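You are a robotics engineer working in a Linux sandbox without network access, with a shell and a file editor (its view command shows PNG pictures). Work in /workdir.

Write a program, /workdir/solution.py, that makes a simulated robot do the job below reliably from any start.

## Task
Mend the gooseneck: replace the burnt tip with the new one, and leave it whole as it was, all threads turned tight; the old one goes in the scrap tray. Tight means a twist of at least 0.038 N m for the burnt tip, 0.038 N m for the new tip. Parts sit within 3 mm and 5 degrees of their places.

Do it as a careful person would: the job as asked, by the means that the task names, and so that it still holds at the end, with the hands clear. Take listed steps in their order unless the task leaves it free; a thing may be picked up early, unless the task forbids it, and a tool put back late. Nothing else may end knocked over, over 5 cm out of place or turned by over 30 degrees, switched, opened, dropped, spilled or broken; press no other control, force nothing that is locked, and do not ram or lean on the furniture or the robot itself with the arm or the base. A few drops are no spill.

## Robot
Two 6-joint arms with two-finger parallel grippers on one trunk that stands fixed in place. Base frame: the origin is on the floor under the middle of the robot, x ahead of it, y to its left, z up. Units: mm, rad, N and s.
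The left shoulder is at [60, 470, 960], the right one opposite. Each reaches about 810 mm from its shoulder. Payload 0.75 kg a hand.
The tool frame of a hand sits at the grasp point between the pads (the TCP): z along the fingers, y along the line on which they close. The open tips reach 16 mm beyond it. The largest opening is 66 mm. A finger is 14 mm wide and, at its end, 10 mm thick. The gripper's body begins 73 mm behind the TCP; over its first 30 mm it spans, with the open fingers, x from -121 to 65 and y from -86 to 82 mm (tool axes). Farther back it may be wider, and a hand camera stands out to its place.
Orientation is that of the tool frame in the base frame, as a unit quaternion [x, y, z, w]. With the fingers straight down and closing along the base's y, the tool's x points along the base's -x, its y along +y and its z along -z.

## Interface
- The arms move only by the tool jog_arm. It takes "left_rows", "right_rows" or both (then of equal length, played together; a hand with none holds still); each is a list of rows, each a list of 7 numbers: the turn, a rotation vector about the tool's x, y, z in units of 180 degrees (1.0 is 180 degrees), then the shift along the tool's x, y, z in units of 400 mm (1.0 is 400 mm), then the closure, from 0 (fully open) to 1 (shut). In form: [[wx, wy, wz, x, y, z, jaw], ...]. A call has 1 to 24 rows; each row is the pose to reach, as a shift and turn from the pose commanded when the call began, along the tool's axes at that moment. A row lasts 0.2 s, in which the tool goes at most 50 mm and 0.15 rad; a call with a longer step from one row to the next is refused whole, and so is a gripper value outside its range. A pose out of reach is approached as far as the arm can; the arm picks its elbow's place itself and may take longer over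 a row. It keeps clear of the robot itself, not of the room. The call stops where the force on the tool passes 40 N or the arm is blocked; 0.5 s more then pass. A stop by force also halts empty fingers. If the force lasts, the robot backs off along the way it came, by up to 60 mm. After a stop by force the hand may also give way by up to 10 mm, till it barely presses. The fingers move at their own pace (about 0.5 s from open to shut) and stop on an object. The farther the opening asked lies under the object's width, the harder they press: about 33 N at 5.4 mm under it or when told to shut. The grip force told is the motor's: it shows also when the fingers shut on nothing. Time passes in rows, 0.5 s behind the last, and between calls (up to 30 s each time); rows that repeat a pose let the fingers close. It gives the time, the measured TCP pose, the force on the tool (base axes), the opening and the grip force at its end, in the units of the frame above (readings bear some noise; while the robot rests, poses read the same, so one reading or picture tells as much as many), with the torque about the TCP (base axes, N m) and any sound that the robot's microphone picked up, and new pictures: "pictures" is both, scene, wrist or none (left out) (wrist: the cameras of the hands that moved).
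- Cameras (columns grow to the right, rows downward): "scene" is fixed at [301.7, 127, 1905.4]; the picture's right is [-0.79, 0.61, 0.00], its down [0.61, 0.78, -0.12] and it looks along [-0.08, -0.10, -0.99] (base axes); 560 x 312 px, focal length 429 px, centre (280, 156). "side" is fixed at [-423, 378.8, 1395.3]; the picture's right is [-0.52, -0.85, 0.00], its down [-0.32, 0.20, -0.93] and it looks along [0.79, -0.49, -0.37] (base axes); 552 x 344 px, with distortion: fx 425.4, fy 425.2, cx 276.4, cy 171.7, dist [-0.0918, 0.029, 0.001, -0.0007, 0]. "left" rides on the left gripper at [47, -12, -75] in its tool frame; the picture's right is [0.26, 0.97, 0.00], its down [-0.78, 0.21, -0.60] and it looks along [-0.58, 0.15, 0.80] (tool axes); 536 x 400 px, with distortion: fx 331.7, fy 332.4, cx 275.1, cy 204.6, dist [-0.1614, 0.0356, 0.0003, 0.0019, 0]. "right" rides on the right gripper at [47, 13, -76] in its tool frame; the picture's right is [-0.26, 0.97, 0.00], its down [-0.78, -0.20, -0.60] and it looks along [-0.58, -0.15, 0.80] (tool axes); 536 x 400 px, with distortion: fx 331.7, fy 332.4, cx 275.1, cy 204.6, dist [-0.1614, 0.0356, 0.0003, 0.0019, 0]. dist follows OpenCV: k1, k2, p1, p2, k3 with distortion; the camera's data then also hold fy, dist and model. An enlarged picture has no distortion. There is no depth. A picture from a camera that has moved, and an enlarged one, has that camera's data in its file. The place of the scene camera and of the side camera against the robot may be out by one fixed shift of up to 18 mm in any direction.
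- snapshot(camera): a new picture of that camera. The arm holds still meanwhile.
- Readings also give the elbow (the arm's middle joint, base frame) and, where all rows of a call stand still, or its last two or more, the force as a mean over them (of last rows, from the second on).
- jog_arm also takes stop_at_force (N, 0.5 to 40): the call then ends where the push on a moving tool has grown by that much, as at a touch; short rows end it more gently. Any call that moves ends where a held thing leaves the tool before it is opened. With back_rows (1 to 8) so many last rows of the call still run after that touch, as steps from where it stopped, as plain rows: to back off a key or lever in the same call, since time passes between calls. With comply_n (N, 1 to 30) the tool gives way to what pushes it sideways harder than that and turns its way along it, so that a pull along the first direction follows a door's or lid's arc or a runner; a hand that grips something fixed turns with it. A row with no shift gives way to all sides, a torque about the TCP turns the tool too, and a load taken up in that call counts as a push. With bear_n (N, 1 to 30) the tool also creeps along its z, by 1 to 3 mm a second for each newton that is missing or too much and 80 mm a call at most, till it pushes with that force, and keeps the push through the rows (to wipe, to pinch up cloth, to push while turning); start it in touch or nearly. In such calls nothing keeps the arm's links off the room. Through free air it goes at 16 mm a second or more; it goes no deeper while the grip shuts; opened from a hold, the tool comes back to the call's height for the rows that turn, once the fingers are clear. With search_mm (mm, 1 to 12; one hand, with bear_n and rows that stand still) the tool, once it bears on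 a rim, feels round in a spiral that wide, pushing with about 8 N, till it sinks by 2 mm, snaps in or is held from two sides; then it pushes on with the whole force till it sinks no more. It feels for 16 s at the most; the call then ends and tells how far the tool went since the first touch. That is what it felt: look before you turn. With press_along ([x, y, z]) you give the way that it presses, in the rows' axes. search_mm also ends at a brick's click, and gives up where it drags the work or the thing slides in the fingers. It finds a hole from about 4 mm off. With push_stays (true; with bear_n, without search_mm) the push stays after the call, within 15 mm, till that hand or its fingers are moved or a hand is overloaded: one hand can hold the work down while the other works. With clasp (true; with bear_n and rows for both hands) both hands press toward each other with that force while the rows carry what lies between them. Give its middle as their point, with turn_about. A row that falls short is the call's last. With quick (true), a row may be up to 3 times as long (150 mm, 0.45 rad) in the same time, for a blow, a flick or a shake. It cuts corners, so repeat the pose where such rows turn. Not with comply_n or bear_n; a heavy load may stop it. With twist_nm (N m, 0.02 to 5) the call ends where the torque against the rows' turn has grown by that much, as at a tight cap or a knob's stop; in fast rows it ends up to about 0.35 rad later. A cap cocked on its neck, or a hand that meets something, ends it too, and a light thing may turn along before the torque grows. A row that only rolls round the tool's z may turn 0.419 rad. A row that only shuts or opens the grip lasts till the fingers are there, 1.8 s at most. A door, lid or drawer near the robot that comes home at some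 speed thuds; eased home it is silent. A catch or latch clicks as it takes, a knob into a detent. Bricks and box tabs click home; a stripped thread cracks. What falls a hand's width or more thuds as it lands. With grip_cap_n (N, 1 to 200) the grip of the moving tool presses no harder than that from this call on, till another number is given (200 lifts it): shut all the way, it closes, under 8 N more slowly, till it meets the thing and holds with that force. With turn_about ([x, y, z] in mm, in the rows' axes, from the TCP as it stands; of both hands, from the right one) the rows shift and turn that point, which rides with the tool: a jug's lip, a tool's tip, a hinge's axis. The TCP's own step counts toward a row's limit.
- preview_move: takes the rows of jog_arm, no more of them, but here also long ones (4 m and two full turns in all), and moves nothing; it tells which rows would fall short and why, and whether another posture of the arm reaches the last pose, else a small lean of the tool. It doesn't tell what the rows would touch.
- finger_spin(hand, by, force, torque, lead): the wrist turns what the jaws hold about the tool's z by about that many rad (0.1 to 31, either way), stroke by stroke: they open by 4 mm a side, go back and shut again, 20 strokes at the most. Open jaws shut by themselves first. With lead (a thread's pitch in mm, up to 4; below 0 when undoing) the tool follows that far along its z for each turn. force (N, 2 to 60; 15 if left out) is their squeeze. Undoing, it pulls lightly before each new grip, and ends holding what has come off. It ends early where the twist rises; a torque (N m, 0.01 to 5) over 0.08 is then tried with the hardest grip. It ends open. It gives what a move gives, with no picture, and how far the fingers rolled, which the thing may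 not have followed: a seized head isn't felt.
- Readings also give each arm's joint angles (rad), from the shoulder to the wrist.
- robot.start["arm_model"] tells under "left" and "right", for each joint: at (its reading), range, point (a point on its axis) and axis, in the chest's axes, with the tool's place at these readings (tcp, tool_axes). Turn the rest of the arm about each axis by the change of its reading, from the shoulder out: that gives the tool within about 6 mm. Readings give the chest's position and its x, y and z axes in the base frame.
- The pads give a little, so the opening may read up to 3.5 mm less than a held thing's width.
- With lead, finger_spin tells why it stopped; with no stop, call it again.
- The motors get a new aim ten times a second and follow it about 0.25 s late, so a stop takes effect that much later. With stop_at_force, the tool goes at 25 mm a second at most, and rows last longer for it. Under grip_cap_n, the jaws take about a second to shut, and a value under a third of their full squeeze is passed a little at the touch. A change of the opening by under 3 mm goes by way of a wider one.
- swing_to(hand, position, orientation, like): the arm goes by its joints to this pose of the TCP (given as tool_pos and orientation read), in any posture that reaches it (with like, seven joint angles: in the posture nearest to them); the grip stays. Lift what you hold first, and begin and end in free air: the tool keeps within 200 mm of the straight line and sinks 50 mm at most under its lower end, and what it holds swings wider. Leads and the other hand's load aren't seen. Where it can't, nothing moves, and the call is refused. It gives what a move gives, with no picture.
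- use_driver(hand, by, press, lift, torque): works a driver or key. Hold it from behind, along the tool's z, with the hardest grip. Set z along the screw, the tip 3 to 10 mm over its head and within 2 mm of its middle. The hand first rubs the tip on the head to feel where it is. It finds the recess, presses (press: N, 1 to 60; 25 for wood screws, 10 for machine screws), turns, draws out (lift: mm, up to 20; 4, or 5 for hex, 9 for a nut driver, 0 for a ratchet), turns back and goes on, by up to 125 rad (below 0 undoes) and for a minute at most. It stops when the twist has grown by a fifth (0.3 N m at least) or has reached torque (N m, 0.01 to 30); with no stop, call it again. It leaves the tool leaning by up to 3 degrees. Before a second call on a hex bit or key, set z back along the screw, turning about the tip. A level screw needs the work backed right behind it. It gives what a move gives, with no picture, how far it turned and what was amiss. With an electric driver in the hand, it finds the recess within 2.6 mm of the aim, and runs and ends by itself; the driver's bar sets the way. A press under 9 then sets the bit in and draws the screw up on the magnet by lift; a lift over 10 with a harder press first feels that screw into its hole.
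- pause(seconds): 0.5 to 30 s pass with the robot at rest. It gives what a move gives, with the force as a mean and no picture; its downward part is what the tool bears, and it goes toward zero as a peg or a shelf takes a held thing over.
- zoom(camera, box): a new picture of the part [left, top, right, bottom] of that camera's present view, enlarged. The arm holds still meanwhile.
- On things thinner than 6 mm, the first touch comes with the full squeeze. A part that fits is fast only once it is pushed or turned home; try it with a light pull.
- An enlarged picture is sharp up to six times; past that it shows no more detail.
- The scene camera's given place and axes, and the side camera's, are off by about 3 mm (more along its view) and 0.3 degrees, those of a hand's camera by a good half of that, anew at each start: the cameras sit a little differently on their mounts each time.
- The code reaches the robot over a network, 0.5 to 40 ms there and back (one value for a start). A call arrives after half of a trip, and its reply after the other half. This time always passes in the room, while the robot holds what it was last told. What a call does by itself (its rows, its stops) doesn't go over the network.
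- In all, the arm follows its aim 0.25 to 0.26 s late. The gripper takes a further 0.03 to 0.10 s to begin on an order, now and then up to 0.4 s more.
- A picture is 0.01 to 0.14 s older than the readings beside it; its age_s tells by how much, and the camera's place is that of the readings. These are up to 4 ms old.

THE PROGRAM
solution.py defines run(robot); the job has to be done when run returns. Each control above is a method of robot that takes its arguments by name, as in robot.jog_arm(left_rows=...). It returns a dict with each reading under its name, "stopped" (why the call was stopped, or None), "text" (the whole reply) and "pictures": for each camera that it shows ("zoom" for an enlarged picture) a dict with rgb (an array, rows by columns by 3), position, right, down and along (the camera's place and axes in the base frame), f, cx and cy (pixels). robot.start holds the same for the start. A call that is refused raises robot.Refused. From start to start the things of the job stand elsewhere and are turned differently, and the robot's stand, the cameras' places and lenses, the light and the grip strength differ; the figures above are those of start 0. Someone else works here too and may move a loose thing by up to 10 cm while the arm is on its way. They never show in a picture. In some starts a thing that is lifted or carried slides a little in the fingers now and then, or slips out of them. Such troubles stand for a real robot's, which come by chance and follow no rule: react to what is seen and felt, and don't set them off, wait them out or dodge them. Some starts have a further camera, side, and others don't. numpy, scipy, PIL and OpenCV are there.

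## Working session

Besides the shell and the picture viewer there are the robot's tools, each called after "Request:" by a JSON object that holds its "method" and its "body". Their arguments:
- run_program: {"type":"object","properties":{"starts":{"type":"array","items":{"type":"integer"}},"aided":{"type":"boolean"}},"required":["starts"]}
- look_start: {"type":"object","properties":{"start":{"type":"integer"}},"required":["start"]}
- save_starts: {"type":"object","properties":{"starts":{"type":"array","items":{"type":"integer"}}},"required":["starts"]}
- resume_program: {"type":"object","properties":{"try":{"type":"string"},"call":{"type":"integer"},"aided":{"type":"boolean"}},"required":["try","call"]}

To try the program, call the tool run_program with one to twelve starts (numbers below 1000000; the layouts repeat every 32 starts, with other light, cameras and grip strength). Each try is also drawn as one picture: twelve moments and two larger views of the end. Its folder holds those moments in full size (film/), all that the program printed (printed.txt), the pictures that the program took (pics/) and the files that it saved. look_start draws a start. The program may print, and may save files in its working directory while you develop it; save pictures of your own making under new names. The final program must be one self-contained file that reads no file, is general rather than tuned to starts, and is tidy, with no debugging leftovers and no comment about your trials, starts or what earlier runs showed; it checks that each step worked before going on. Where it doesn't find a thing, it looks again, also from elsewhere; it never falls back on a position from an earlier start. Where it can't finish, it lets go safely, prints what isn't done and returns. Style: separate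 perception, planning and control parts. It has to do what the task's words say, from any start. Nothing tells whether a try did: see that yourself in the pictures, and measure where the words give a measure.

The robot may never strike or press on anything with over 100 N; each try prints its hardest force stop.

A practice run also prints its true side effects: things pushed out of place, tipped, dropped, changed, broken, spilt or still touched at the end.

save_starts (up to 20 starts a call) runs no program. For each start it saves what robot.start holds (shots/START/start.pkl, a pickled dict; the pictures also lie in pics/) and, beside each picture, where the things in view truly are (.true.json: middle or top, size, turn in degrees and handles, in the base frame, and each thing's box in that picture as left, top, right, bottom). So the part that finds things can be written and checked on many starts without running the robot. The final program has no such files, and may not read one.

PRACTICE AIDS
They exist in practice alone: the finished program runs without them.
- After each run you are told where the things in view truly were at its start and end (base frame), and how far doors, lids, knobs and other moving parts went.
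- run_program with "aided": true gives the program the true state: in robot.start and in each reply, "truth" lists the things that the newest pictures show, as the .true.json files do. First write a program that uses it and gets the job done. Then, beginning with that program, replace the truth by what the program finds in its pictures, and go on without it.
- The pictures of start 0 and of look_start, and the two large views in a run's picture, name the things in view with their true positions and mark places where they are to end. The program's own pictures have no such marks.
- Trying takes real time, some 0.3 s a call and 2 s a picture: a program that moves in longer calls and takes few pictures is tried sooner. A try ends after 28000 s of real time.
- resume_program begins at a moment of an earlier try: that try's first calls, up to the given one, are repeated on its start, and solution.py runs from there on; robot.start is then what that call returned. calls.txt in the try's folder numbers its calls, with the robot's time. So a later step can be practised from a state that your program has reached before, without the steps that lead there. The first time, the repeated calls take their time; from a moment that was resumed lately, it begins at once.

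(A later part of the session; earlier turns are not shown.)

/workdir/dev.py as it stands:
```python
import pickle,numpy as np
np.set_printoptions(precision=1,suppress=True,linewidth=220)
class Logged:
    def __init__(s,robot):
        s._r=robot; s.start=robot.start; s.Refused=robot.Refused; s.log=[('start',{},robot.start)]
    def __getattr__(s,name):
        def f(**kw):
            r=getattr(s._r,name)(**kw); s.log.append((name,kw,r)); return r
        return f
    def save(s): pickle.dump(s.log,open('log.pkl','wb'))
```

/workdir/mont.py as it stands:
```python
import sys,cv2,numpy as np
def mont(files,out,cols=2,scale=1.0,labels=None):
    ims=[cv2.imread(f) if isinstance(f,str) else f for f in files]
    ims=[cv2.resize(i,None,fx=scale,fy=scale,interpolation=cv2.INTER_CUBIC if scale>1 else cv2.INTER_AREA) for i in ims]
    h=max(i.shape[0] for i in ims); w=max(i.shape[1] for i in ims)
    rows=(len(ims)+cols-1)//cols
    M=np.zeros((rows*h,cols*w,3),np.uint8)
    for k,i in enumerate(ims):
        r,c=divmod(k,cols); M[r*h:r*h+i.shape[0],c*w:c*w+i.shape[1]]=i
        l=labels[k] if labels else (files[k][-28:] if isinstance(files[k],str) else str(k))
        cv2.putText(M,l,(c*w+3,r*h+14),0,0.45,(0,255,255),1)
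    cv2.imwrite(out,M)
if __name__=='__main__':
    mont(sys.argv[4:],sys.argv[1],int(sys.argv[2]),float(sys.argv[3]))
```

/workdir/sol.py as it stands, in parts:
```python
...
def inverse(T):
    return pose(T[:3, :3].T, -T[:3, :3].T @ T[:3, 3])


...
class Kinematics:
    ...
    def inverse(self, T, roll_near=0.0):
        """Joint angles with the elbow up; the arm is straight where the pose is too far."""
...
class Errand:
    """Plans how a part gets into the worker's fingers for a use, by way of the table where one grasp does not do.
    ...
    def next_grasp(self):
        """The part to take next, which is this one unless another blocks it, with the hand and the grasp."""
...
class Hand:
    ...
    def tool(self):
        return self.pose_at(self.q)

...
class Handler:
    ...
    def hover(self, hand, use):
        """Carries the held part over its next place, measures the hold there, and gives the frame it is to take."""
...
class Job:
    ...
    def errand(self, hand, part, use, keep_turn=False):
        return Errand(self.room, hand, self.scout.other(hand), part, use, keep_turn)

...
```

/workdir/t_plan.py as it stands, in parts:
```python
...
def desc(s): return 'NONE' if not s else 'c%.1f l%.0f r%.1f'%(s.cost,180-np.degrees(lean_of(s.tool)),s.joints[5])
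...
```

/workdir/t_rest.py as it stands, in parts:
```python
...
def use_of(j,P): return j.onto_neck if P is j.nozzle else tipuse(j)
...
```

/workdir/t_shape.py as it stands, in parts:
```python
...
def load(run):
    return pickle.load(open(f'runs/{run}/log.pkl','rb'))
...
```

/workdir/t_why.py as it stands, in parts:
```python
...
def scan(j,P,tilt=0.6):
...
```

Request:
{"method": "run_program", "body": {"starts": [400,401,402,403,404,405,406,407,408,409,410,411], "aided": true}}

```text
start 400: the program ran to its end; ended at 863 s after 497 calls; force stops 0; side effects: none; picture: runs/051_start400/film.png
truly, at the start (base frame, mm): new tip middle [502.0, -118.0, 868.0], turned 87.0 degrees; push-on nozzle middle [400.0, -50.0, 975.0], turned -90.0 degrees; scrap top [444.0, 160.0, 854.0], turned -66.0 degrees; scrap tray middle [444.0, 160.0, 862.0], turned -66.0 degrees
truly, at the end (base frame, mm): new tip middle [400.0, -50.0, 986.0], turned -109.0 degrees; push-on nozzle middle [400.0, -50.0, 975.0], turned -150.0 degrees; burnt tip middle [437.0, 164.0, 859.0], turned -133.0 degrees; scrap top [444.0, 160.0, 854.0], turned -66.0 degrees
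truly, parts that move: torch trigger slides from 0 (shut) to 3 (open) mm: -0 at the start, -0 to -0 on the way, -0 at the end
Mishap in taking the nozzle off: the nozzle slipped out of the fingers.
Mishap in screwing the new tip in: the new tip slipped out of the fingers.
The gooseneck is mended.

start 401: the program ran to its end; ended at 569 s after 372 calls; force stops 0; side effects: none; picture: runs/051_start401/film.png
truly, at the start (base frame, mm): new tip middle [346.0, -203.0, 856.0], turned -175.0 degrees; push-on nozzle middle [350.0, -150.0, 975.0], turned -90.0 degrees; burnt tip middle [350.0, -150.0, 986.0], turned -90.0 degrees; scrap top [444.0, -40.0, 854.0], turned -115.0 degrees; scrap tray middle [444.0, -40.0, 862.0], turned -115.0 degrees; wire brush middle [560.0, -100.0, 870.0], turned -85.0 degrees; steel test strip middle [580.0, 310.0, 853.0], turned -87.0 degrees
truly, at the end (base frame, mm): new tip middle [350.0, -150.0, 986.0], turned -115.0 degrees; push-on nozzle middle [350.0, -150.0, 975.0], turned -3.0 degrees; burnt tip middle [416.0, -62.0, 859.0], turned -74.0 degrees; scrap top [444.0, -40.0, 854.0], turned -115.0 degrees; steel test strip middle [580.0, 310.0, 853.0], turned -87.0 degrees
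truly, parts that move: torch trigger slides from 0 (shut) to 3 (open) mm: -0 at the start, -0 to -0 on the way, -0 at the end
Mishap in scrapping the burnt tip: the burnt tip slipped out of the fingers.
Mishap in putting the nozzle on: the nozzle slipped out of the fingers.
The gooseneck is mended.

start 402: the program ran to its end; ended at 524 s after 342 calls; force stops 0; side effects: none; picture: runs/051_start402/film.png
truly, at the start (base frame, mm): new tip middle [247.0, -57.0, 868.0], turned -67.0 degrees; push-on nozzle middle [350.0, -100.0, 975.0], turned -90.0 degrees; burnt tip middle [350.0, -100.0, 986.0], turned -90.0 degrees; scrap top [310.0, 136.0, 854.0], turned -110.0 degrees; scrap tray middle [310.0, 136.0, 862.0], turned -110.0 degrees; wire brush middle [560.0, -50.0, 870.0], turned -85.0 degrees; steel test strip middle [575.0, 200.0, 853.0], turned -95.0 degrees
truly, at the end (base frame, mm): new tip middle [350.0, -100.0, 986.0], turned 78.0 degrees; push-on nozzle middle [350.0, -100.0, 975.0], turned -89.0 degrees; burnt tip middle [313.0, 138.0, 859.0], turned -22.0 degrees; scrap top [310.0, 136.0, 854.0], turned -110.0 degrees; steel test strip middle [580.0, 360.0, 853.0], turned -87.0 degrees; scrap tray middle [310.0, 136.0, 862.0], turned -110.0 degrees
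truly, parts that move: torch trigger slides from 0 (shut) to 3 (open) mm: -0 at the start, -0 to -0 on the way, -0 at the end
Mishap in taking the nozzle off: the nozzle slipped out of the fingers.
Mishap in scrapping the burnt tip: the burnt tip slipped out of the fingers.
The gooseneck is mended.

start 403: the program ran to its end; ended at 571 s after 368 calls; force stops 0; side effects: none; picture: runs/051_start403/film.png
truly, at the start (base frame, mm): new tip middle [493.0, -147.0, 868.0], turned 164.0 degrees; push-on nozzle middle [400.0, -150.0, 975.0], turned -90.0 degrees; burnt tip middle [400.0, -150.0, 986.0], turned -90.0 degrees; scrap top [488.0, -44.0, 854.0], turned -73.0 degrees; scrap tray middle [488.0, -44.0, 862.0], turned -73.0 degrees; wire brush middle [610.0, -100.0, 870.0], turned -85.0 degrees
truly, at the end (base frame, mm): new tip middle [400.0, -150.0, 986.0], turned -51.0 degrees; push-on nozzle middle [400.0, -150.0, 975.0], turned -75.0 degrees; burnt tip middle [479.0, -50.0, 859.0], turned -49.0 degrees; scrap top [488.0, -44.0, 854.0], turned -73.0 degrees
truly, parts that move: torch trigger slides from 0 (shut) to 3 (open) mm: -0 at the start, -0 to -0 on the way, -0 at the end
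Mishap in screwing the new tip in: the new tip slipped out of the fingers.
Mishap in putting the nozzle on: the nozzle slipped out of the fingers.
The gooseneck is mended.

start 404: the program ran to its end; ended at 482 s after 318 calls; force stops 0; side effects: none; picture: runs/051_start404/film.png
truly, at the start (base frame, mm): new tip middle [434.0, -118.0, 868.0], turned -157.0 degrees; push-on nozzle middle [350.0, -100.0, 975.0], turned -90.0 degrees; burnt tip middle [350.0, -100.0, 986.0], turned -90.0 degrees; scrap top [399.0, 98.0, 854.0], turned -75.0 degrees; scrap tray middle [399.0, 98.0, 862.0], turned -75.0 degrees; wire brush middle [560.0, -50.0, 870.0], turned -85.0 degrees; steel test strip middle [575.0, 200.0, 853.0], turned -95.0 degrees
truly, at the end (base frame, mm): new tip middle [350.0, -100.0, 986.0], turned 32.0 degrees; push-on nozzle middle [350.0, -100.0, 975.0], turned -87.0 degrees; burnt tip middle [408.0, 68.0, 859.0], turned -83.0 degrees; scrap top [398.0, 98.0, 854.0], turned -75.0 degrees; steel test strip middle [580.0, 360.0, 853.0], turned -87.0 degrees
truly, parts that move: torch trigger slides from 0 (shut) to 3 (open) mm: -0 at the start, -0 to -0 on the way, -0 at the end
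Mishap in taking the nozzle off: the nozzle slipped out of the fingers.
Mishap in scrapping the burnt tip: the burnt tip slipped out of the fingers.
Mishap in putting the nozzle on: the nozzle has been moved.
The gooseneck is mended.

start 405: the program ran to its end; ended at 580 s after 384 calls; force stops 0; side effects: none; picture: runs/051_start405/film.png
truly, at the start (base frame, mm): new tip middle [492.0, -34.0, 868.0], turned -28.0 degrees; push-on nozzle middle [400.0, -150.0, 975.0], turned -90.0 degrees; burnt tip middle [400.0, -150.0, 986.0], turned -90.0 degrees; scrap top [378.0, 64.0, 854.0], turned -85.0 degrees; scrap tray middle [378.0, 64.0, 862.0], turned -85.0 degrees; wire brush middle [610.0, -100.0, 870.0], turned -85.0 degrees
truly, at the end (base frame, mm): new tip middle [400.0, -150.0, 986.0], turned 140.0 degrees; push-on nozzle middle [399.0, -150.0, 975.0], turned -90.0 degrees; burnt tip middle [375.0, 59.0, 859.0], turned -85.0 degrees; scrap top [379.0, 57.0, 854.0], turned -85.0 degrees
truly, parts that move: torch trigger slides from 0 (shut) to 3 (open) mm: -0 at the start, -0 to -0 on the way, -0 at the end
Mishap in scrapping the burnt tip: the burnt tip slipped out of the fingers.
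Mishap in screwing the new tip in: the new tip slipped out of the fingers.
The gooseneck is mended.

start 406: the program ran to its end; ended at 2147 s after 802 calls; force stops 0; side effects: tn nozzle on the floor; picture: runs/051_start406/film.png
truly, at the start (base frame, mm): new tip middle [403.0, -113.0, 855.0], turned -81.0 degrees; push-on nozzle middle [350.0, -100.0, 975.0], turned -90.0 degrees; scrap top [328.0, 138.0, 854.0], turned -57.0 degrees; wire brush middle [560.0, -50.0, 870.0], turned -85.0 degrees; steel test strip middle [580.0, 360.0, 853.0], turned -87.0 degrees
truly, at the end (base frame, mm): new tip middle [394.0, -102.0, 855.0], turned -34.0 degrees; push-on nozzle middle [278.0, -236.0, 12.0], turned -114.0 degrees; burnt tip middle [350.0, -100.0, 986.0], turned -90.0 degrees; scrap top [328.0, 138.0, 854.0], turned -57.0 degrees; scrap tray middle [328.0, 138.0, 862.0], turned -57.0 degrees; wire brush middle [560.0, -50.0, 870.0], turned -85.0 degrees; steel test strip middle [575.0, 200.0, 853.0], turned -95.0 degrees; steel test strip middle [580.0, 360.0, 853.0], turned -87.0 degrees
truly, parts that move: torch trigger slides from 0 (shut) to 3 (open) mm: -0 at the start, -0 to -0 on the way, -0 at the end
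Mishap in taking the nozzle off: the nozzle slipped out of the fingers.
^^^^^^^^^^^^^^^^^^^^^^^^^^^^^^^^^^^^^^^^^^^^^^^^^^^^^^^^
  File "/workdir/sol.py", line 1558, in follow
    self.send(aims + ([aims[-1], aims[-1], aims[-1] - lead] if rest else []))
    ~~~~~~~~~^^^^^^^^^^^^^^^^^^^^^^^^^^^^^^^^^^^^^^^^^^^^^^^^^^^^^^^^^^^^^^^^
  File "/workdir/sol.py", line 1539, in send
    reply = self.read(self.robot.jog_arm(**{self.side + "_rows": rows}))
  File "/workdir/devrun.py", line 14, in g
    if after: after(self,r,b,*a,**k)
              ~~~~~^^^^^^^^^^^^^^^^^
  File "/workdir/devrun.py", line 19, in rd
    if len(S['robot'].log)>CAP: raise KeyboardInterrupt('dev cap')
                                ^^^^^^^^^^^^^^^^^^^^^^^^^^^^^^^^^^
KeyboardInterrupt: dev cap

start 407: the program ran to its end; ended at 523 s after 352 calls; force stops 0; side effects: none; picture: runs/051_start407/film.png
truly, at the start (base frame, mm): new tip middle [502.0, -200.0, 868.0], turned 13.0 degrees; push-on nozzle middle [400.0, -250.0, 975.0], turned -90.0 degrees; scrap top [365.0, -10.0, 854.0], turned -79.0 degrees; scrap tray middle [365.0, -10.0, 862.0], turned -79.0 degrees; wire brush middle [610.0, -200.0, 870.0], turned -85.0 degrees
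truly, at the end (base frame, mm): new tip middle [400.0, -250.0, 986.0], turned -158.0 degrees; push-on nozzle middle [400.0, -250.0, 975.0], turned -90.0 degrees; burnt tip middle [368.0, -16.0, 859.0], turned 12.0 degrees; scrap top [365.0, -10.0, 854.0], turned -79.0 degrees
truly, parts that move: torch trigger slides from 0 (shut) to 3 (open) mm: -0 at the start, -0 to -0 on the way, -0 at the end
Mishap in scrapping the burnt tip: the burnt tip slipped out of the fingers.
Mishap in screwing the new tip in: the new tip slipped out of the fingers.
The gooseneck is mended.

start 408: the program ran to its end; ended at 487 s after 318 calls; force stops 0; side effects: none; picture: runs/051_start408/film.png
truly, at the start (base frame, mm): new tip middle [285.0, -172.0, 868.0], turned 179.0 degrees; push-on nozzle middle [350.0, -100.0, 975.0], turned -90.0 degrees; burnt tip middle [350.0, -100.0, 986.0], turned -90.0 degrees; scrap top [396.0, 100.0, 854.0], turned -79.0 degrees; wire brush middle [560.0, -50.0, 870.0], turned -85.0 degrees; scrap tray middle [396.0, 100.0, 862.0], turned -79.0 degrees; steel test strip middle [580.0, 360.0, 853.0], turned -87.0 degrees
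truly, at the end (base frame, mm): new tip middle [350.0, -100.0, 986.0], turned 34.0 degrees; push-on nozzle middle [542.0, -13.0, 862.0], turned -131.0 degrees; burnt tip middle [390.0, 92.0, 859.0], turned 140.0 degrees; scrap top [396.0, 100.0, 854.0], turned -79.0 degrees; steel test strip middle [580.0, 360.0, 853.0], turned -87.0 degrees
truly, parts that move: torch trigger slides from 0 (shut) to 3 (open) mm: -0 at the start, -0 to -0 on the way, -0 at the end
Mishap in taking the nozzle off: the nozzle slipped out of the fingers.
Mishap in screwing the new tip in: the new tip slipped out of the fingers.
Giving up putting the nozzle on: the nozzle lies where it cannot be grasped.
Not done: putting the nozzle on.

start 409: the program ran to its end; ended at 698 s after 395 calls; force stops 0; side effects: none; picture: runs/051_start409/film.png
truly, at the start (base frame, mm): new tip middle [339.0, 89.0, 868.0], turned 155.0 degrees; push-on nozzle middle [350.0, -50.0, 975.0], turned -90.0 degrees; burnt tip middle [350.0, -50.0, 986.0], turned -90.0 degrees; scrap top [446.0, 92.0, 854.0], turned -81.0 degrees; scrap tray middle [446.0, 92.0, 862.0], turned -81.0 degrees; wire brush middle [560.0, 0.0, 870.0], turned -85.0 degrees
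truly, at the end (base frame, mm): new tip middle [350.0, -50.0, 986.0], turned 2.0 degrees; push-on nozzle middle [350.0, -50.0, 975.0], turned -91.0 degrees; burnt tip middle [458.0, 84.0, 859.0], turned 113.0 degrees; scrap top [446.0, 92.0, 854.0], turned -81.0 degrees; steel test strip middle [580.0, 410.0, 853.0], turned -87.0 degrees
truly, parts that move: torch trigger slides from 0 (shut) to 3 (open) mm: -0 at the start, -0 to -0 on the way, -0 at the end
Mishap in scrapping the burnt tip: the burnt tip slipped out of the fingers.
Mishap in screwing the new tip in: the new tip slipped out of the fingers.
The gooseneck is mended.

start 410: the program ran to its end; ended at 560 s after 365 calls; force stops 0; side effects: none; picture: runs/051_start410/film.png
truly, at the start (base frame, mm): new tip middle [456.0, -95.0, 868.0], turned 47.0 degrees; push-on nozzle middle [350.0, -100.0, 975.0], turned -90.0 degrees; burnt tip middle [350.0, -100.0, 986.0], turned -90.0 degrees; scrap top [420.0, 90.0, 854.0], turned -106.0 degrees; scrap tray middle [420.0, 90.0, 862.0], turned -106.0 degrees; wire brush middle [560.0, -50.0, 870.0], turned -85.0 degrees; steel test strip middle [580.0, 360.0, 853.0], turned -87.0 degrees
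truly, at the end (base frame, mm): new tip middle [350.0, -100.0, 986.0], turned -144.0 degrees; push-on nozzle middle [350.0, -100.0, 975.0], turned -90.0 degrees; burnt tip middle [425.0, 87.0, 859.0], turned 96.0 degrees; scrap top [420.0, 90.0, 854.0], turned -106.0 degrees; steel test strip middle [580.0, 360.0, 853.0], turned -87.0 degrees
truly, parts that move: torch trigger slides from 0 (shut) to 3 (open) mm: -0 at the start, -0 to -0 on the way, -0 at the end
Mishap in scrapping the burnt tip: the burnt tip slipped out of the fingers.
Mishap in scrapping the burnt tip: the burnt tip has been moved.
Mishap in scrapping the burnt tip: the new tip slipped out of the fingers.
The gooseneck is mended.

start 411: the program ran to its end; ended at 541 s after 347 calls; force stops 0; side effects: none; picture: runs/051_start411/film.png
truly, at the start (base frame, mm): new tip middle [454.0, -182.0, 868.0], turned 81.0 degrees; push-on nozzle middle [400.0, -250.0, 975.0], turned -90.0 degrees; burnt tip middle [400.0, -250.0, 986.0], turned -90.0 degrees; scrap top [397.0, -79.0, 854.0], turned -90.0 degrees; scrap tray middle [397.0, -79.0, 862.0], turned -90.0 degrees; wire brush middle [610.0, -200.0, 870.0], turned -85.0 degrees
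truly, at the end (base frame, mm): new tip middle [400.0, -250.0, 986.0], turned 162.0 degrees; push-on nozzle middle [400.0, -249.0, 975.0], turned -90.0 degrees; burnt tip middle [392.0, -82.0, 859.0], turned -48.0 degrees; scrap top [397.0, -79.0, 854.0], turned -90.0 degrees
truly, parts that move: torch trigger slides from 0 (shut) to 3 (open) mm: -0 at the start, -0 to -0 on the way, -0 at the end
Mishap in screwing the new tip in: the new tip slipped out of the fingers.
Mishap in putting the nozzle on: the nozzle slipped out of the fingers.
The gooseneck is mended.
```

```bash
cd /workdir && cp old/sol048.py solution.py
```

```text
(no output)
```

```bash
cd /workdir && rm -f drops.flag && python3 - <<'E'
import glob,re,collections
C=collections.Counter()
for f in sorted(glob.glob('runs/0[345]*/trace.txt')):
    n=0
    for l in open(f):
        if ' measure ' in l:
            if '] False' in l: n+=1
            else:
                C[n]+=1
                if n>3: print(f,n,l[:70])
                n=0
    if n: print(f,'unfinished',n)
print(sorted(C.items()))
E
sed -n '/DROP/,$p' runs/051_start408/trace.txt | grep -E "DROP|measure|PRINT" | cut -c1-150; ls runs/051_start408/*meas*.jpg | tail -8
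```

```text
runs/031_start263/trace.txt unfinished 5
runs/043_start320/trace.txt unfinished 51
runs/050_start353/trace.txt unfinished 33
runs/051_start406/trace.txt unfinished 46
[(0, 140), (3, 2)]
 44  87.0 DROP nozzle [ 15.2  -7.1 198.6] ax[ 0.1  0.2 57.3]
 46  89.2 PRINT Mishap in taking the nozzle off: the nozzle slipped out of the fingers.
 76 132.7 measure nozzle [180.   95.4  32.5] True 0.65/0.80 [168.5 105.9  11.3] ax[ 42.6 -38.3   0.8]
149 247.2 measure burnt tip [ 50.8 195.2   9. ] True 0.60/0.81 [ 54.9 204.7   9.1] ax[-37.3 -43.5   0.1]
161 274.6 DROP new tip [-38.1 -41.1 123.2] ax[-0.1  0.  57.3]
163 276.9 PRINT Mishap in screwing the new tip in: the new tip slipped out of the fingers.
193 320.3 measure new tip [-33.7 -41.8  18.1] True 0.88/1.00 [-38.6 -41.3  -0.1] ax[ 0.  -0.  57.3]
315 474.5 PRINT Giving up putting the nozzle on: the nozzle lies where it cannot be grasped.
318 487.0 PRINT Not done: putting the nozzle on.
runs/051_start408/f025_meas0.jpg
runs/051_start408/f025_meas1.jpg
runs/051_start408/f076_meas0.jpg
runs/051_start408/f076_meas1.jpg
runs/051_start408/f149_meas0.jpg
runs/051_start408/f149_meas1.jpg
runs/051_start408/f193_meas0.jpg
runs/051_start408/f193_meas1.jpg
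```

```bash
cd /workdir && R=runs/051_start408; python3 mont.py v/m.png 2 1.0 $R/f076_meas0.jpg $R/f076_meas1.jpg
```

```text
(no output)
```

View /workdir/v/m.png

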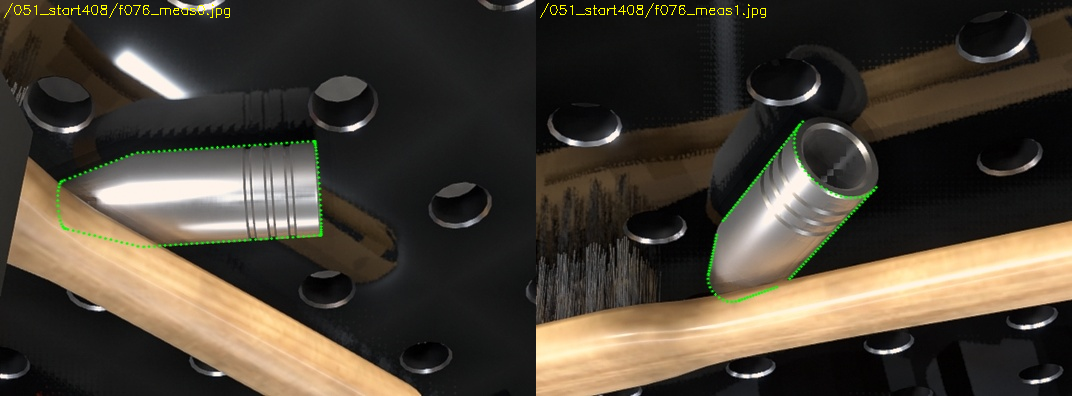

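```bash
cd /workdir && cat > t_state.py <<'E'
"replays a run up to its first Trouble in next_grasp and pickles the job"
import sys,os,pickle; sys.path.insert(0,'/workdir')
import devrun,sol
run=sys.argv[1]; log=pickle.load(open(f'runs/{run}/log.pkl','rb'))
class Fake:
    class Refused(Exception): pass
    def __init__(s,log): s.log=log; s.k=0; s.start=log[0][2]
    def __getattr__(s,name):
        def f(**kw):
            s.k+=1; n,k0,rep=s.log[s.k]
            if n!=name: raise KeyboardInterrupt('diverged at %d'%s.k)
            return rep
        return f
J=[]; init=sol.Job.__init__
def i2(s,r): init(s,r); J.append(s)
sol.Job.__init__=i2
ng=sol.Errand.next_grasp
def spy(e):
    try: return ng(e)
    except sol.Trouble:
        j=J[0]; j.robot=j.scout.robot=None
        for h in j.scout.hands: h.robot=h.last_view=None
        pickle.dump((j,e.part),open(f'/tmp/state_{run}.pkl','wb')); print('saved'); os._exit(0)
sol.Errand.next_grasp=spy
os.makedirs('/tmp/rp',exist_ok=True); os.chdir('/tmp/rp'); devrun.Logged.save=lambda s:None
devrun.run(Fake(log))
E
export OMP_NUM_THREADS=1 OPENBLAS_NUM_THREADS=1; touch drops.flag; python3 -u t_state.py 051_start408 | tail -3; rm drops.flag; touch tray.flag;  python3 -u t_state.py 050_start320 | tail -3; rm tray.flag
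cat > t_why3.py <<'E'
from t_why import *
for r in ('051_start408','050_start320'):
    j,P=pickle.load(open(f'/tmp/state_{r}.pkl','rb')); G=j.room.gooseneck[:3,3]
    print(r,[(f[:3,3]-G,s) for f,s in j.room.chart.clutter],P.middle-G,P.frame[:3,2],(inverse(j.room.tray)@P.frame)[:3,2:].T,scan(j,P),flush=True)
    try: p,h,s=j.errand(j.hand,P,use_of(j,P)).next_grasp(); print(h.side,desc(s),s.hover[:3,3]-s.tool[:3,3],(inverse(s.tool)@P.frame)[:3,2:].T)
    except Trouble as t: print(t)
E
python3 -u t_why3.py
```

```text
Mishap in taking the nozzle off: the nozzle slipped out of the fingers.
Mishap in screwing the new tip in: the new tip slipped out of the fingers.
saved
Mishap in taking the nozzle off: the nozzle slipped out of the fingers.
saved
051_start408 [(array([210.5 ,  41.99,   0.  ]), array([ 30.86, 243.94])), (array([205.81, 147.18,   0.  ]), array([80., 32.])), (array([209.81,   8.18,   0.  ]), array([58., 32.]))] [192.7   84.11  11.81] [ 0.74 -0.67  0.01] [[  0.79   0.61   0.01]
 [108.8   99.95  11.33]] [('l', -5.0, -0.35, 6.0, 43.0, 0.26), ('r', -5.1, -0.35, 3.0, 31.0, 0.5)]
the nozzle lies where it cannot be grasped
050_start320 [(array([206.95,  89.7 ,   0.  ]), array([ 26.34, 165.23])), (array([223.62, -16.17,   0.  ]), array([ 24.75, 134.37]))] [ 37.19 199.18  15.91] [-0.53  0.85  0.  ] [[-0.98 -0.18  0.  ]
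 [26.73 21.74 15.88]] [('l', -0.3, 0.0, 3.0, 17.0, 0.26), ('r', -18.5, -0.35, 3.0, 48.0, 0.5)]
the nozzle lies where it cannot be grasped
```

```bash
cd /workdir; ls; ls src old | head -100; wc -l src/*.py; cat src/n_scout.py
```

```text
__pycache__
build.py
cap.txt
dev.py
devrun.py
ed.py
exp_eval.py
exp_step.py
explib.py
fing.py
grid.py
grid2.py
kin.py
mont.py
old
pics
replay.py
rest.pkl
runs
shots
sol.py
solution.py
src
start0
t_aim.py
t_al.py
t_al2.py
t_cal.py
t_case.py
t_cast.py
t_chain.py
t_col.py
t_data.py
t_diff.py
t_fit.py
t_hold.py
t_jump.py
t_kin.py
t_lead.py
t_meas.py
t_nose.py
t_ov.py
t_plan.py
t_prof.py
t_r.py
t_rec.py
t_rec2.py
t_rest.py
t_scene.py
t_scrap.py
t_settle.py
t_shape.py
t_show.py
t_state.py
t_stuck.py
t_table.py
t_tight.py
t_tint.py
t_tint2.py
t_tint3.py
t_tray.py
t_truth.py
t_why.py
t_why2.py
t_why3.py
t_x.py
tint_confirm.pkl
tint_measure.pkl
truth.py
v
old:
arm.py
sol020.py
sol022.py
sol023.py
sol024.py
sol026.py
sol030.py
sol032.py
sol038.py
sol046.py
sol048.py
src_ctx7
stub.py
t1.py
t2.py
t3.py

src:
a_geometry.py
a_shapes.py
b_view.py
c_table.py
d_edges.py
e_things.py
j_room.py
k_kin.py
l_plan.py
l_z_errand.py
m_hand.py
n_scout.py
p_job.py
   114 src/a_geometry.py
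    59 src/a_shapes.py
   107 src/b_view.py
   159 src/c_table.py
    66 src/d_edges.py
   308 src/e_things.py
   171 src/j_room.py
    62 src/k_kin.py
   233 src/l_plan.py
    97 src/l_z_errand.py
   213 src/m_hand.py
   247 src/n_scout.py
   408 src/p_job.py
  2244 total
# ======================================================================================================
# Control: going to look
# ======================================================================================================

AHEAD = np.array([500.0, 0.0, 860.0])      # roughly the middle of the work top


class Scout:
    """Moves the cameras about and keeps the model of the room up to date."""

    def __init__(self, robot):
        self.robot = robot
        self.scene = View(robot.start["pictures"]["scene"])
        self.scene_gains = white_balance(robot.start["pictures"]["scene"])
        self.table = find_table(self.scene, AHEAD)
        self.hands = [Hand(robot, side, self.table) for side in ("left", "right")]
        self.room = self.first_overview = None

    def other(self, hand):
        return self.hands[1 - self.hands.index(hand)]

    def holder(self, part):
        return next((hand for hand in self.hands if hand.held is part), None)

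    def travel(self, hand, joints):
        load = hand.held and hand.held.shape.surface(hand.hold, step=8.0)
        hand.follow(Planner(hand, self.room).route(joints, load) if self.room else [joints])

    def park(self):
        for hand in self.hands:
            if hand.located and not hand.parked:
                self.travel(hand, PARKED + hand.errors[:6])
            if hand.adrift or not hand.parked:
                hand.swing(PARKED - SAG)

    def overview(self):
        """The scene camera's picture at twice its size, with the arms out of the way."""
        self.park()
        width, height = (int(size) // 2 for size in self.scene.size)
        tiles = [[self.robot.zoom(camera="scene", box=[x, y, x + width, y + height])["pictures"]["zoom"]
                  for x in (0, width)] for y in (0, height)]
        rgb = np.vstack([np.hstack([tile["rgb"] for tile in row]) for row in tiles])
        return View({**tiles[0][0], "rgb": rgb}, gains=self.scene_gains)

    def sweep(self, hand, target):
        """Views from a safe height toward a target and to both sides of it."""
        heading = np.arctan2(*(target - hand.shoulder)[1::-1])
        for turned, out in ((0, 330), (-0.45, 330), (0.45, 330), (-0.2, 430), (0.25, 430)):
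            place = np.r_[(hand.shoulder + out * level(heading + turned))[:2], self.table.z + 260]
            self.travel(hand, hand.joints_for(pose(about(2, heading + turned) @ about(1, np.pi), place)))
            view = hand.look()
            if view.aligned:
                yield view

    def take_over(self, hand):
        """Parks the other hand; a hand's first look settles which hole is which by the gooseneck's plate."""
        if not self.other(hand).parked:
            self.park()
        if hand.located:
            return
        plate, origin = apply(self.room.gooseneck, PLATE_MIDDLE), self.table.at([0, 0])
        for view in self.sweep(hand, self.room.gooseneck[:3, 3]):
            seen = find_plate(view, self.table, plate, 80)
            if seen is not None:
                hand.errors[6:] += self.table.nearest_hole(origin + plate - seen[:3, 3]) - origin
                view.T = hand.tool @ hand.mount
                self.room.chart.add_squares(view)
                return
        raise Trouble(f"the {hand.side} camera does not make out the table")

    def nearest_hand(self, point):
        return min(self.hands, key=lambda hand: np.linalg.norm((point - hand.shoulder)[:2]) - 300 * hand.located)

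    def survey(self, nozzle, burnt_tip, new_tip):
        """Builds the model of the room and gives the hand that is to do the job."""
        overview = self.first_overview = self.overview()
        views = chain([overview], *(self.sweep(hand, AHEAD) for hand in self.hands))
        frames = (find_gooseneck(view, self.table, AHEAD, 450) for view in views)
        frame = next((frame for frame in frames if frame is not None), None)
        if frame is None:
            raise Trouble("the gooseneck is nowhere to be seen")
        near = frame[:3, 3]
        self.room = room = Room(self.table, frame, Chart(self.table, near), [nozzle, burnt_tip, new_tip])
        room.chart.add_squares(overview)
        room.chart.add_clutter(overview)
        nozzle.frame, nozzle.resting = room.on_axis(NOZZLE_SEAT), True
        self.find_tray(overview)
        hand = min(self.hands, key=lambda hand: np.linalg.norm(0.9 * near + 0.1 * room.tray[:3, 3] - hand.shoulder))
        self.take_over(hand)
        room.chart.add_clutter(hand.last_view)
        if not self.find_on_neck(hand, nozzle, reach=12, heights=[0.0]):
            raise Mishap("the nozzle is not seen on the gooseneck")
        room.gooseneck = pose(frame[:3, :3], np.r_[nozzle.frame[:2, 3], self.table.z])
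        nozzle.frame = room.on_axis(NOZZLE_SEAT)
        burnt_tip.frame, burnt_tip.resting = room.on_axis(TIP_SEAT), True
        self.find(new_tip)
        return hand

    def searching_views(self, near, overview=None):
        """The overview, then views from the hands all round a place."""
        yield overview or self.overview()
        hand, eyes = self.nearest_hand(near), []
        self.take_over(hand)
        for _ in range(3):
            if self.go_and_look(hand, near[None] + 25 * UP, eyes):
                yield hand.last_view
        for hand in sorted(self.hands, key=lambda other: other is not hand):
            self.take_over(hand)
            yield from self.sweep(hand, self.room.gooseneck[:3, 3])

    def find_tray(self, overview=None):
        near = self.room.gooseneck[:3, 3]
        for view in self.searching_views(near, overview):
            self.room.tray = find_tray(view, self.table, near, 500)
            if self.room.tray is not None:
                return
        raise Trouble("the scrap tray is nowhere to be seen")

    def check_tray(self, view):
        """Follows the tray if this view shows it somewhere else. Tells whether it shows it."""
        tray = self.room.tray
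        seen = find_tray(view, self.table, tray[:3, 3], 130)
        if seen is None:
            return shows_tray(view, tray)
        if np.linalg.norm(seen[:3, 3] - tray[:3, 3]) > (5 if tray_share(view, seen) > 0.6 else 25):
            self.room.tray = seen
        return True

    def go_and_look(self, hand, points, eyes, *ignored):
        """Looks at points from another side than the eyes before. Tells whether the view can be used."""
        joints = Planner(hand, self.room).view(points, eyes, self.room.obstacles(*ignored))
        if joints is None:
            return False
        if not hand.held and hand.closure > 0:
            hand.grip(FULL_OPENING)
        self.travel(hand, joints)
        view = hand.look()
        eyes.append(view.eye)
        if view.aligned:
            self.room.chart.add_squares(view)
        return view.aligned

    def close_pairs(self, hand, part, points, radius):
        """Pairs of enlarged views of the points where a part may be."""
        eyes, views = [], []
        for _ in range(4):
            if self.go_and_look(hand, points, eyes, part):
                views.append(hand.enlarge(points.mean(0), radius))
                if len(views) > 1:
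                    yield views[-2:]

    def find_on_neck(self, hand, part, reach=3, heights=None):
        """Measures a part that sits on the gooseneck, at any depth. Tells whether it is there."""
        seat, length = self.room.on_axis(part.seat), part.shape.length
        points = apply(seat, grid(0, 0, np.linspace(0.5, 1.2, 4) * length))
        for views in islice(self.close_pairs(hand, part, points, 0.55 * length + 12), 2):
            finder = RoundFinder(views, part.shape, part.colour)
            fit = finder.upright(seat, reach, heights or np.arange(-1.5, 0.4 * length, 1.5))
            if finder.proves(fit):
                part.frame, part.resting = fit.frame, True
                return True
        return False

    def hide_others(self, view, part):
        """Keeps the parts whose places are known from being taken for this one."""
        for other in self.room.parts:
            if other.resting and other is not part:
                view.hide(other.shape.surface(other.frame), margin=2)
        return view

    def leads(self, part, near, possible):
        """Places where a part may be. If it is lost, those where the overview has changed come first."""
        lost = part.frame is not None
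        overview = self.overview() if lost else self.first_overview
        if lost:
            change = changes(overview, self.first_overview)
            spread_change = ndimage.maximum_filter(change, 25)

            def likely(point):
                unchanged = overview.shows(point) and sample(spread_change, overview.project(point)) < 0.5
                return possible(point) and not (unchanged and np.linalg.norm(point - near) > 40)

            overview.hide(NOZZLE.surface(self.room.on_axis(NOZZLE_SEAT)))
            finder = RoundFinder([self.hide_others(overview, part)], part.shape, lambda view: change)
            yield from finder.candidates(self.table, near, 400, possible)[:3]
        for accept in (likely if lost else possible, possible):
            for view in self.searching_views(near, overview):
                yield from RoundFinder([view], part.shape, part.colour).candidates(self.table, near, 400, accept)[:2]
            overview = None

    def find(self, part):
        """Searches for a part whose place is not known."""
        room, refuted = self.room, []
        if part.resting or self.holder(part):
            return
        near = room.gooseneck[:3, 3] if part.frame is None else np.r_[part.middle[:2], self.table.z]
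        if part.frame is not None and room.on_neck(part, reach=80) and room.seat_is_free(part):
            hand = self.nearest_hand(room.gooseneck[:3, 3])
            self.take_over(hand)
            if self.find_on_neck(hand, part):
                return

        def possible(point):
            refuted_twice = sum(np.linalg.norm((point - other)[:2]) < 12 for other in refuted) > 1
            return room.on_table(point) and not room.taken(point) and not refuted_twice

        for middle in self.leads(part, near, possible):
            if possible(middle) and self.measure(part, middle):
                return
            refuted.append(middle)
        raise Trouble(f"the {part.name} is nowhere to be seen")

    def measure(self, part, middle, reach=12):
        """Measures a part that may rest within a reach of a point. Tells whether it is there."""
        hand, length = self.nearest_hand(middle), part.shape.length
        self.take_over(hand)
        points = np.r_[middle[:2], self.table.z + 13] + length / 4 * np.r_[np.eye(3), -np.eye(2, 3)]
        points = points[self.room.obstacles(part).distance(points) > 3]
        if not len(points):
            return False
        for views in islice(self.close_pairs(hand, part, points, 0.55 * length + reach), 2):
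            self.check_tray(hand.last_view)
            finder = RoundFinder([self.hide_others(view, part) for view in views], part.shape, part.colour)
            fit = finder.loose(middle, self.table)
            if finder.proves(fit) and not self.room.taken(part.shape.middle(fit.frame)):
                part.frame, part.resting = self.room.bedded(part, fit.frame), True
                return True
        return False

    def confirm(self, hand, part):
        """Measures a part again from the hand that hovers over it. Tells whether it is still there."""
        hand.look()
        finder = RoundFinder([hand.enlarge(part.middle, 0.55 * part.shape.length + 6)], part.shape, part.colour)
        fit = finder.nearby(part.frame)
        part.resting = fit.share > 0.7 or finder.proves(fit)
        if part.resting:
            part.frame = fit.frame
        return part.resting

    def check_hold(self, hand):
        """Corrects the tool's pose by the table and measures how the held part sits in the fingers."""
        hand.look()
        part, frame, near_finger = hand.held, hand.tool @ hand.hold, np.sign(hand.mount[1, 3])
        view = hand.enlarge(part.shape.middle(frame), 0.5 * part.shape.length + 4, [near_finger])
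        fit = RoundFinder([view], part.shape, part.colour).held(frame, hand.tool[:3, :3])
        if fit.share > 0.4:
            hand.hold = inverse(hand.tool) @ fit.frame
```

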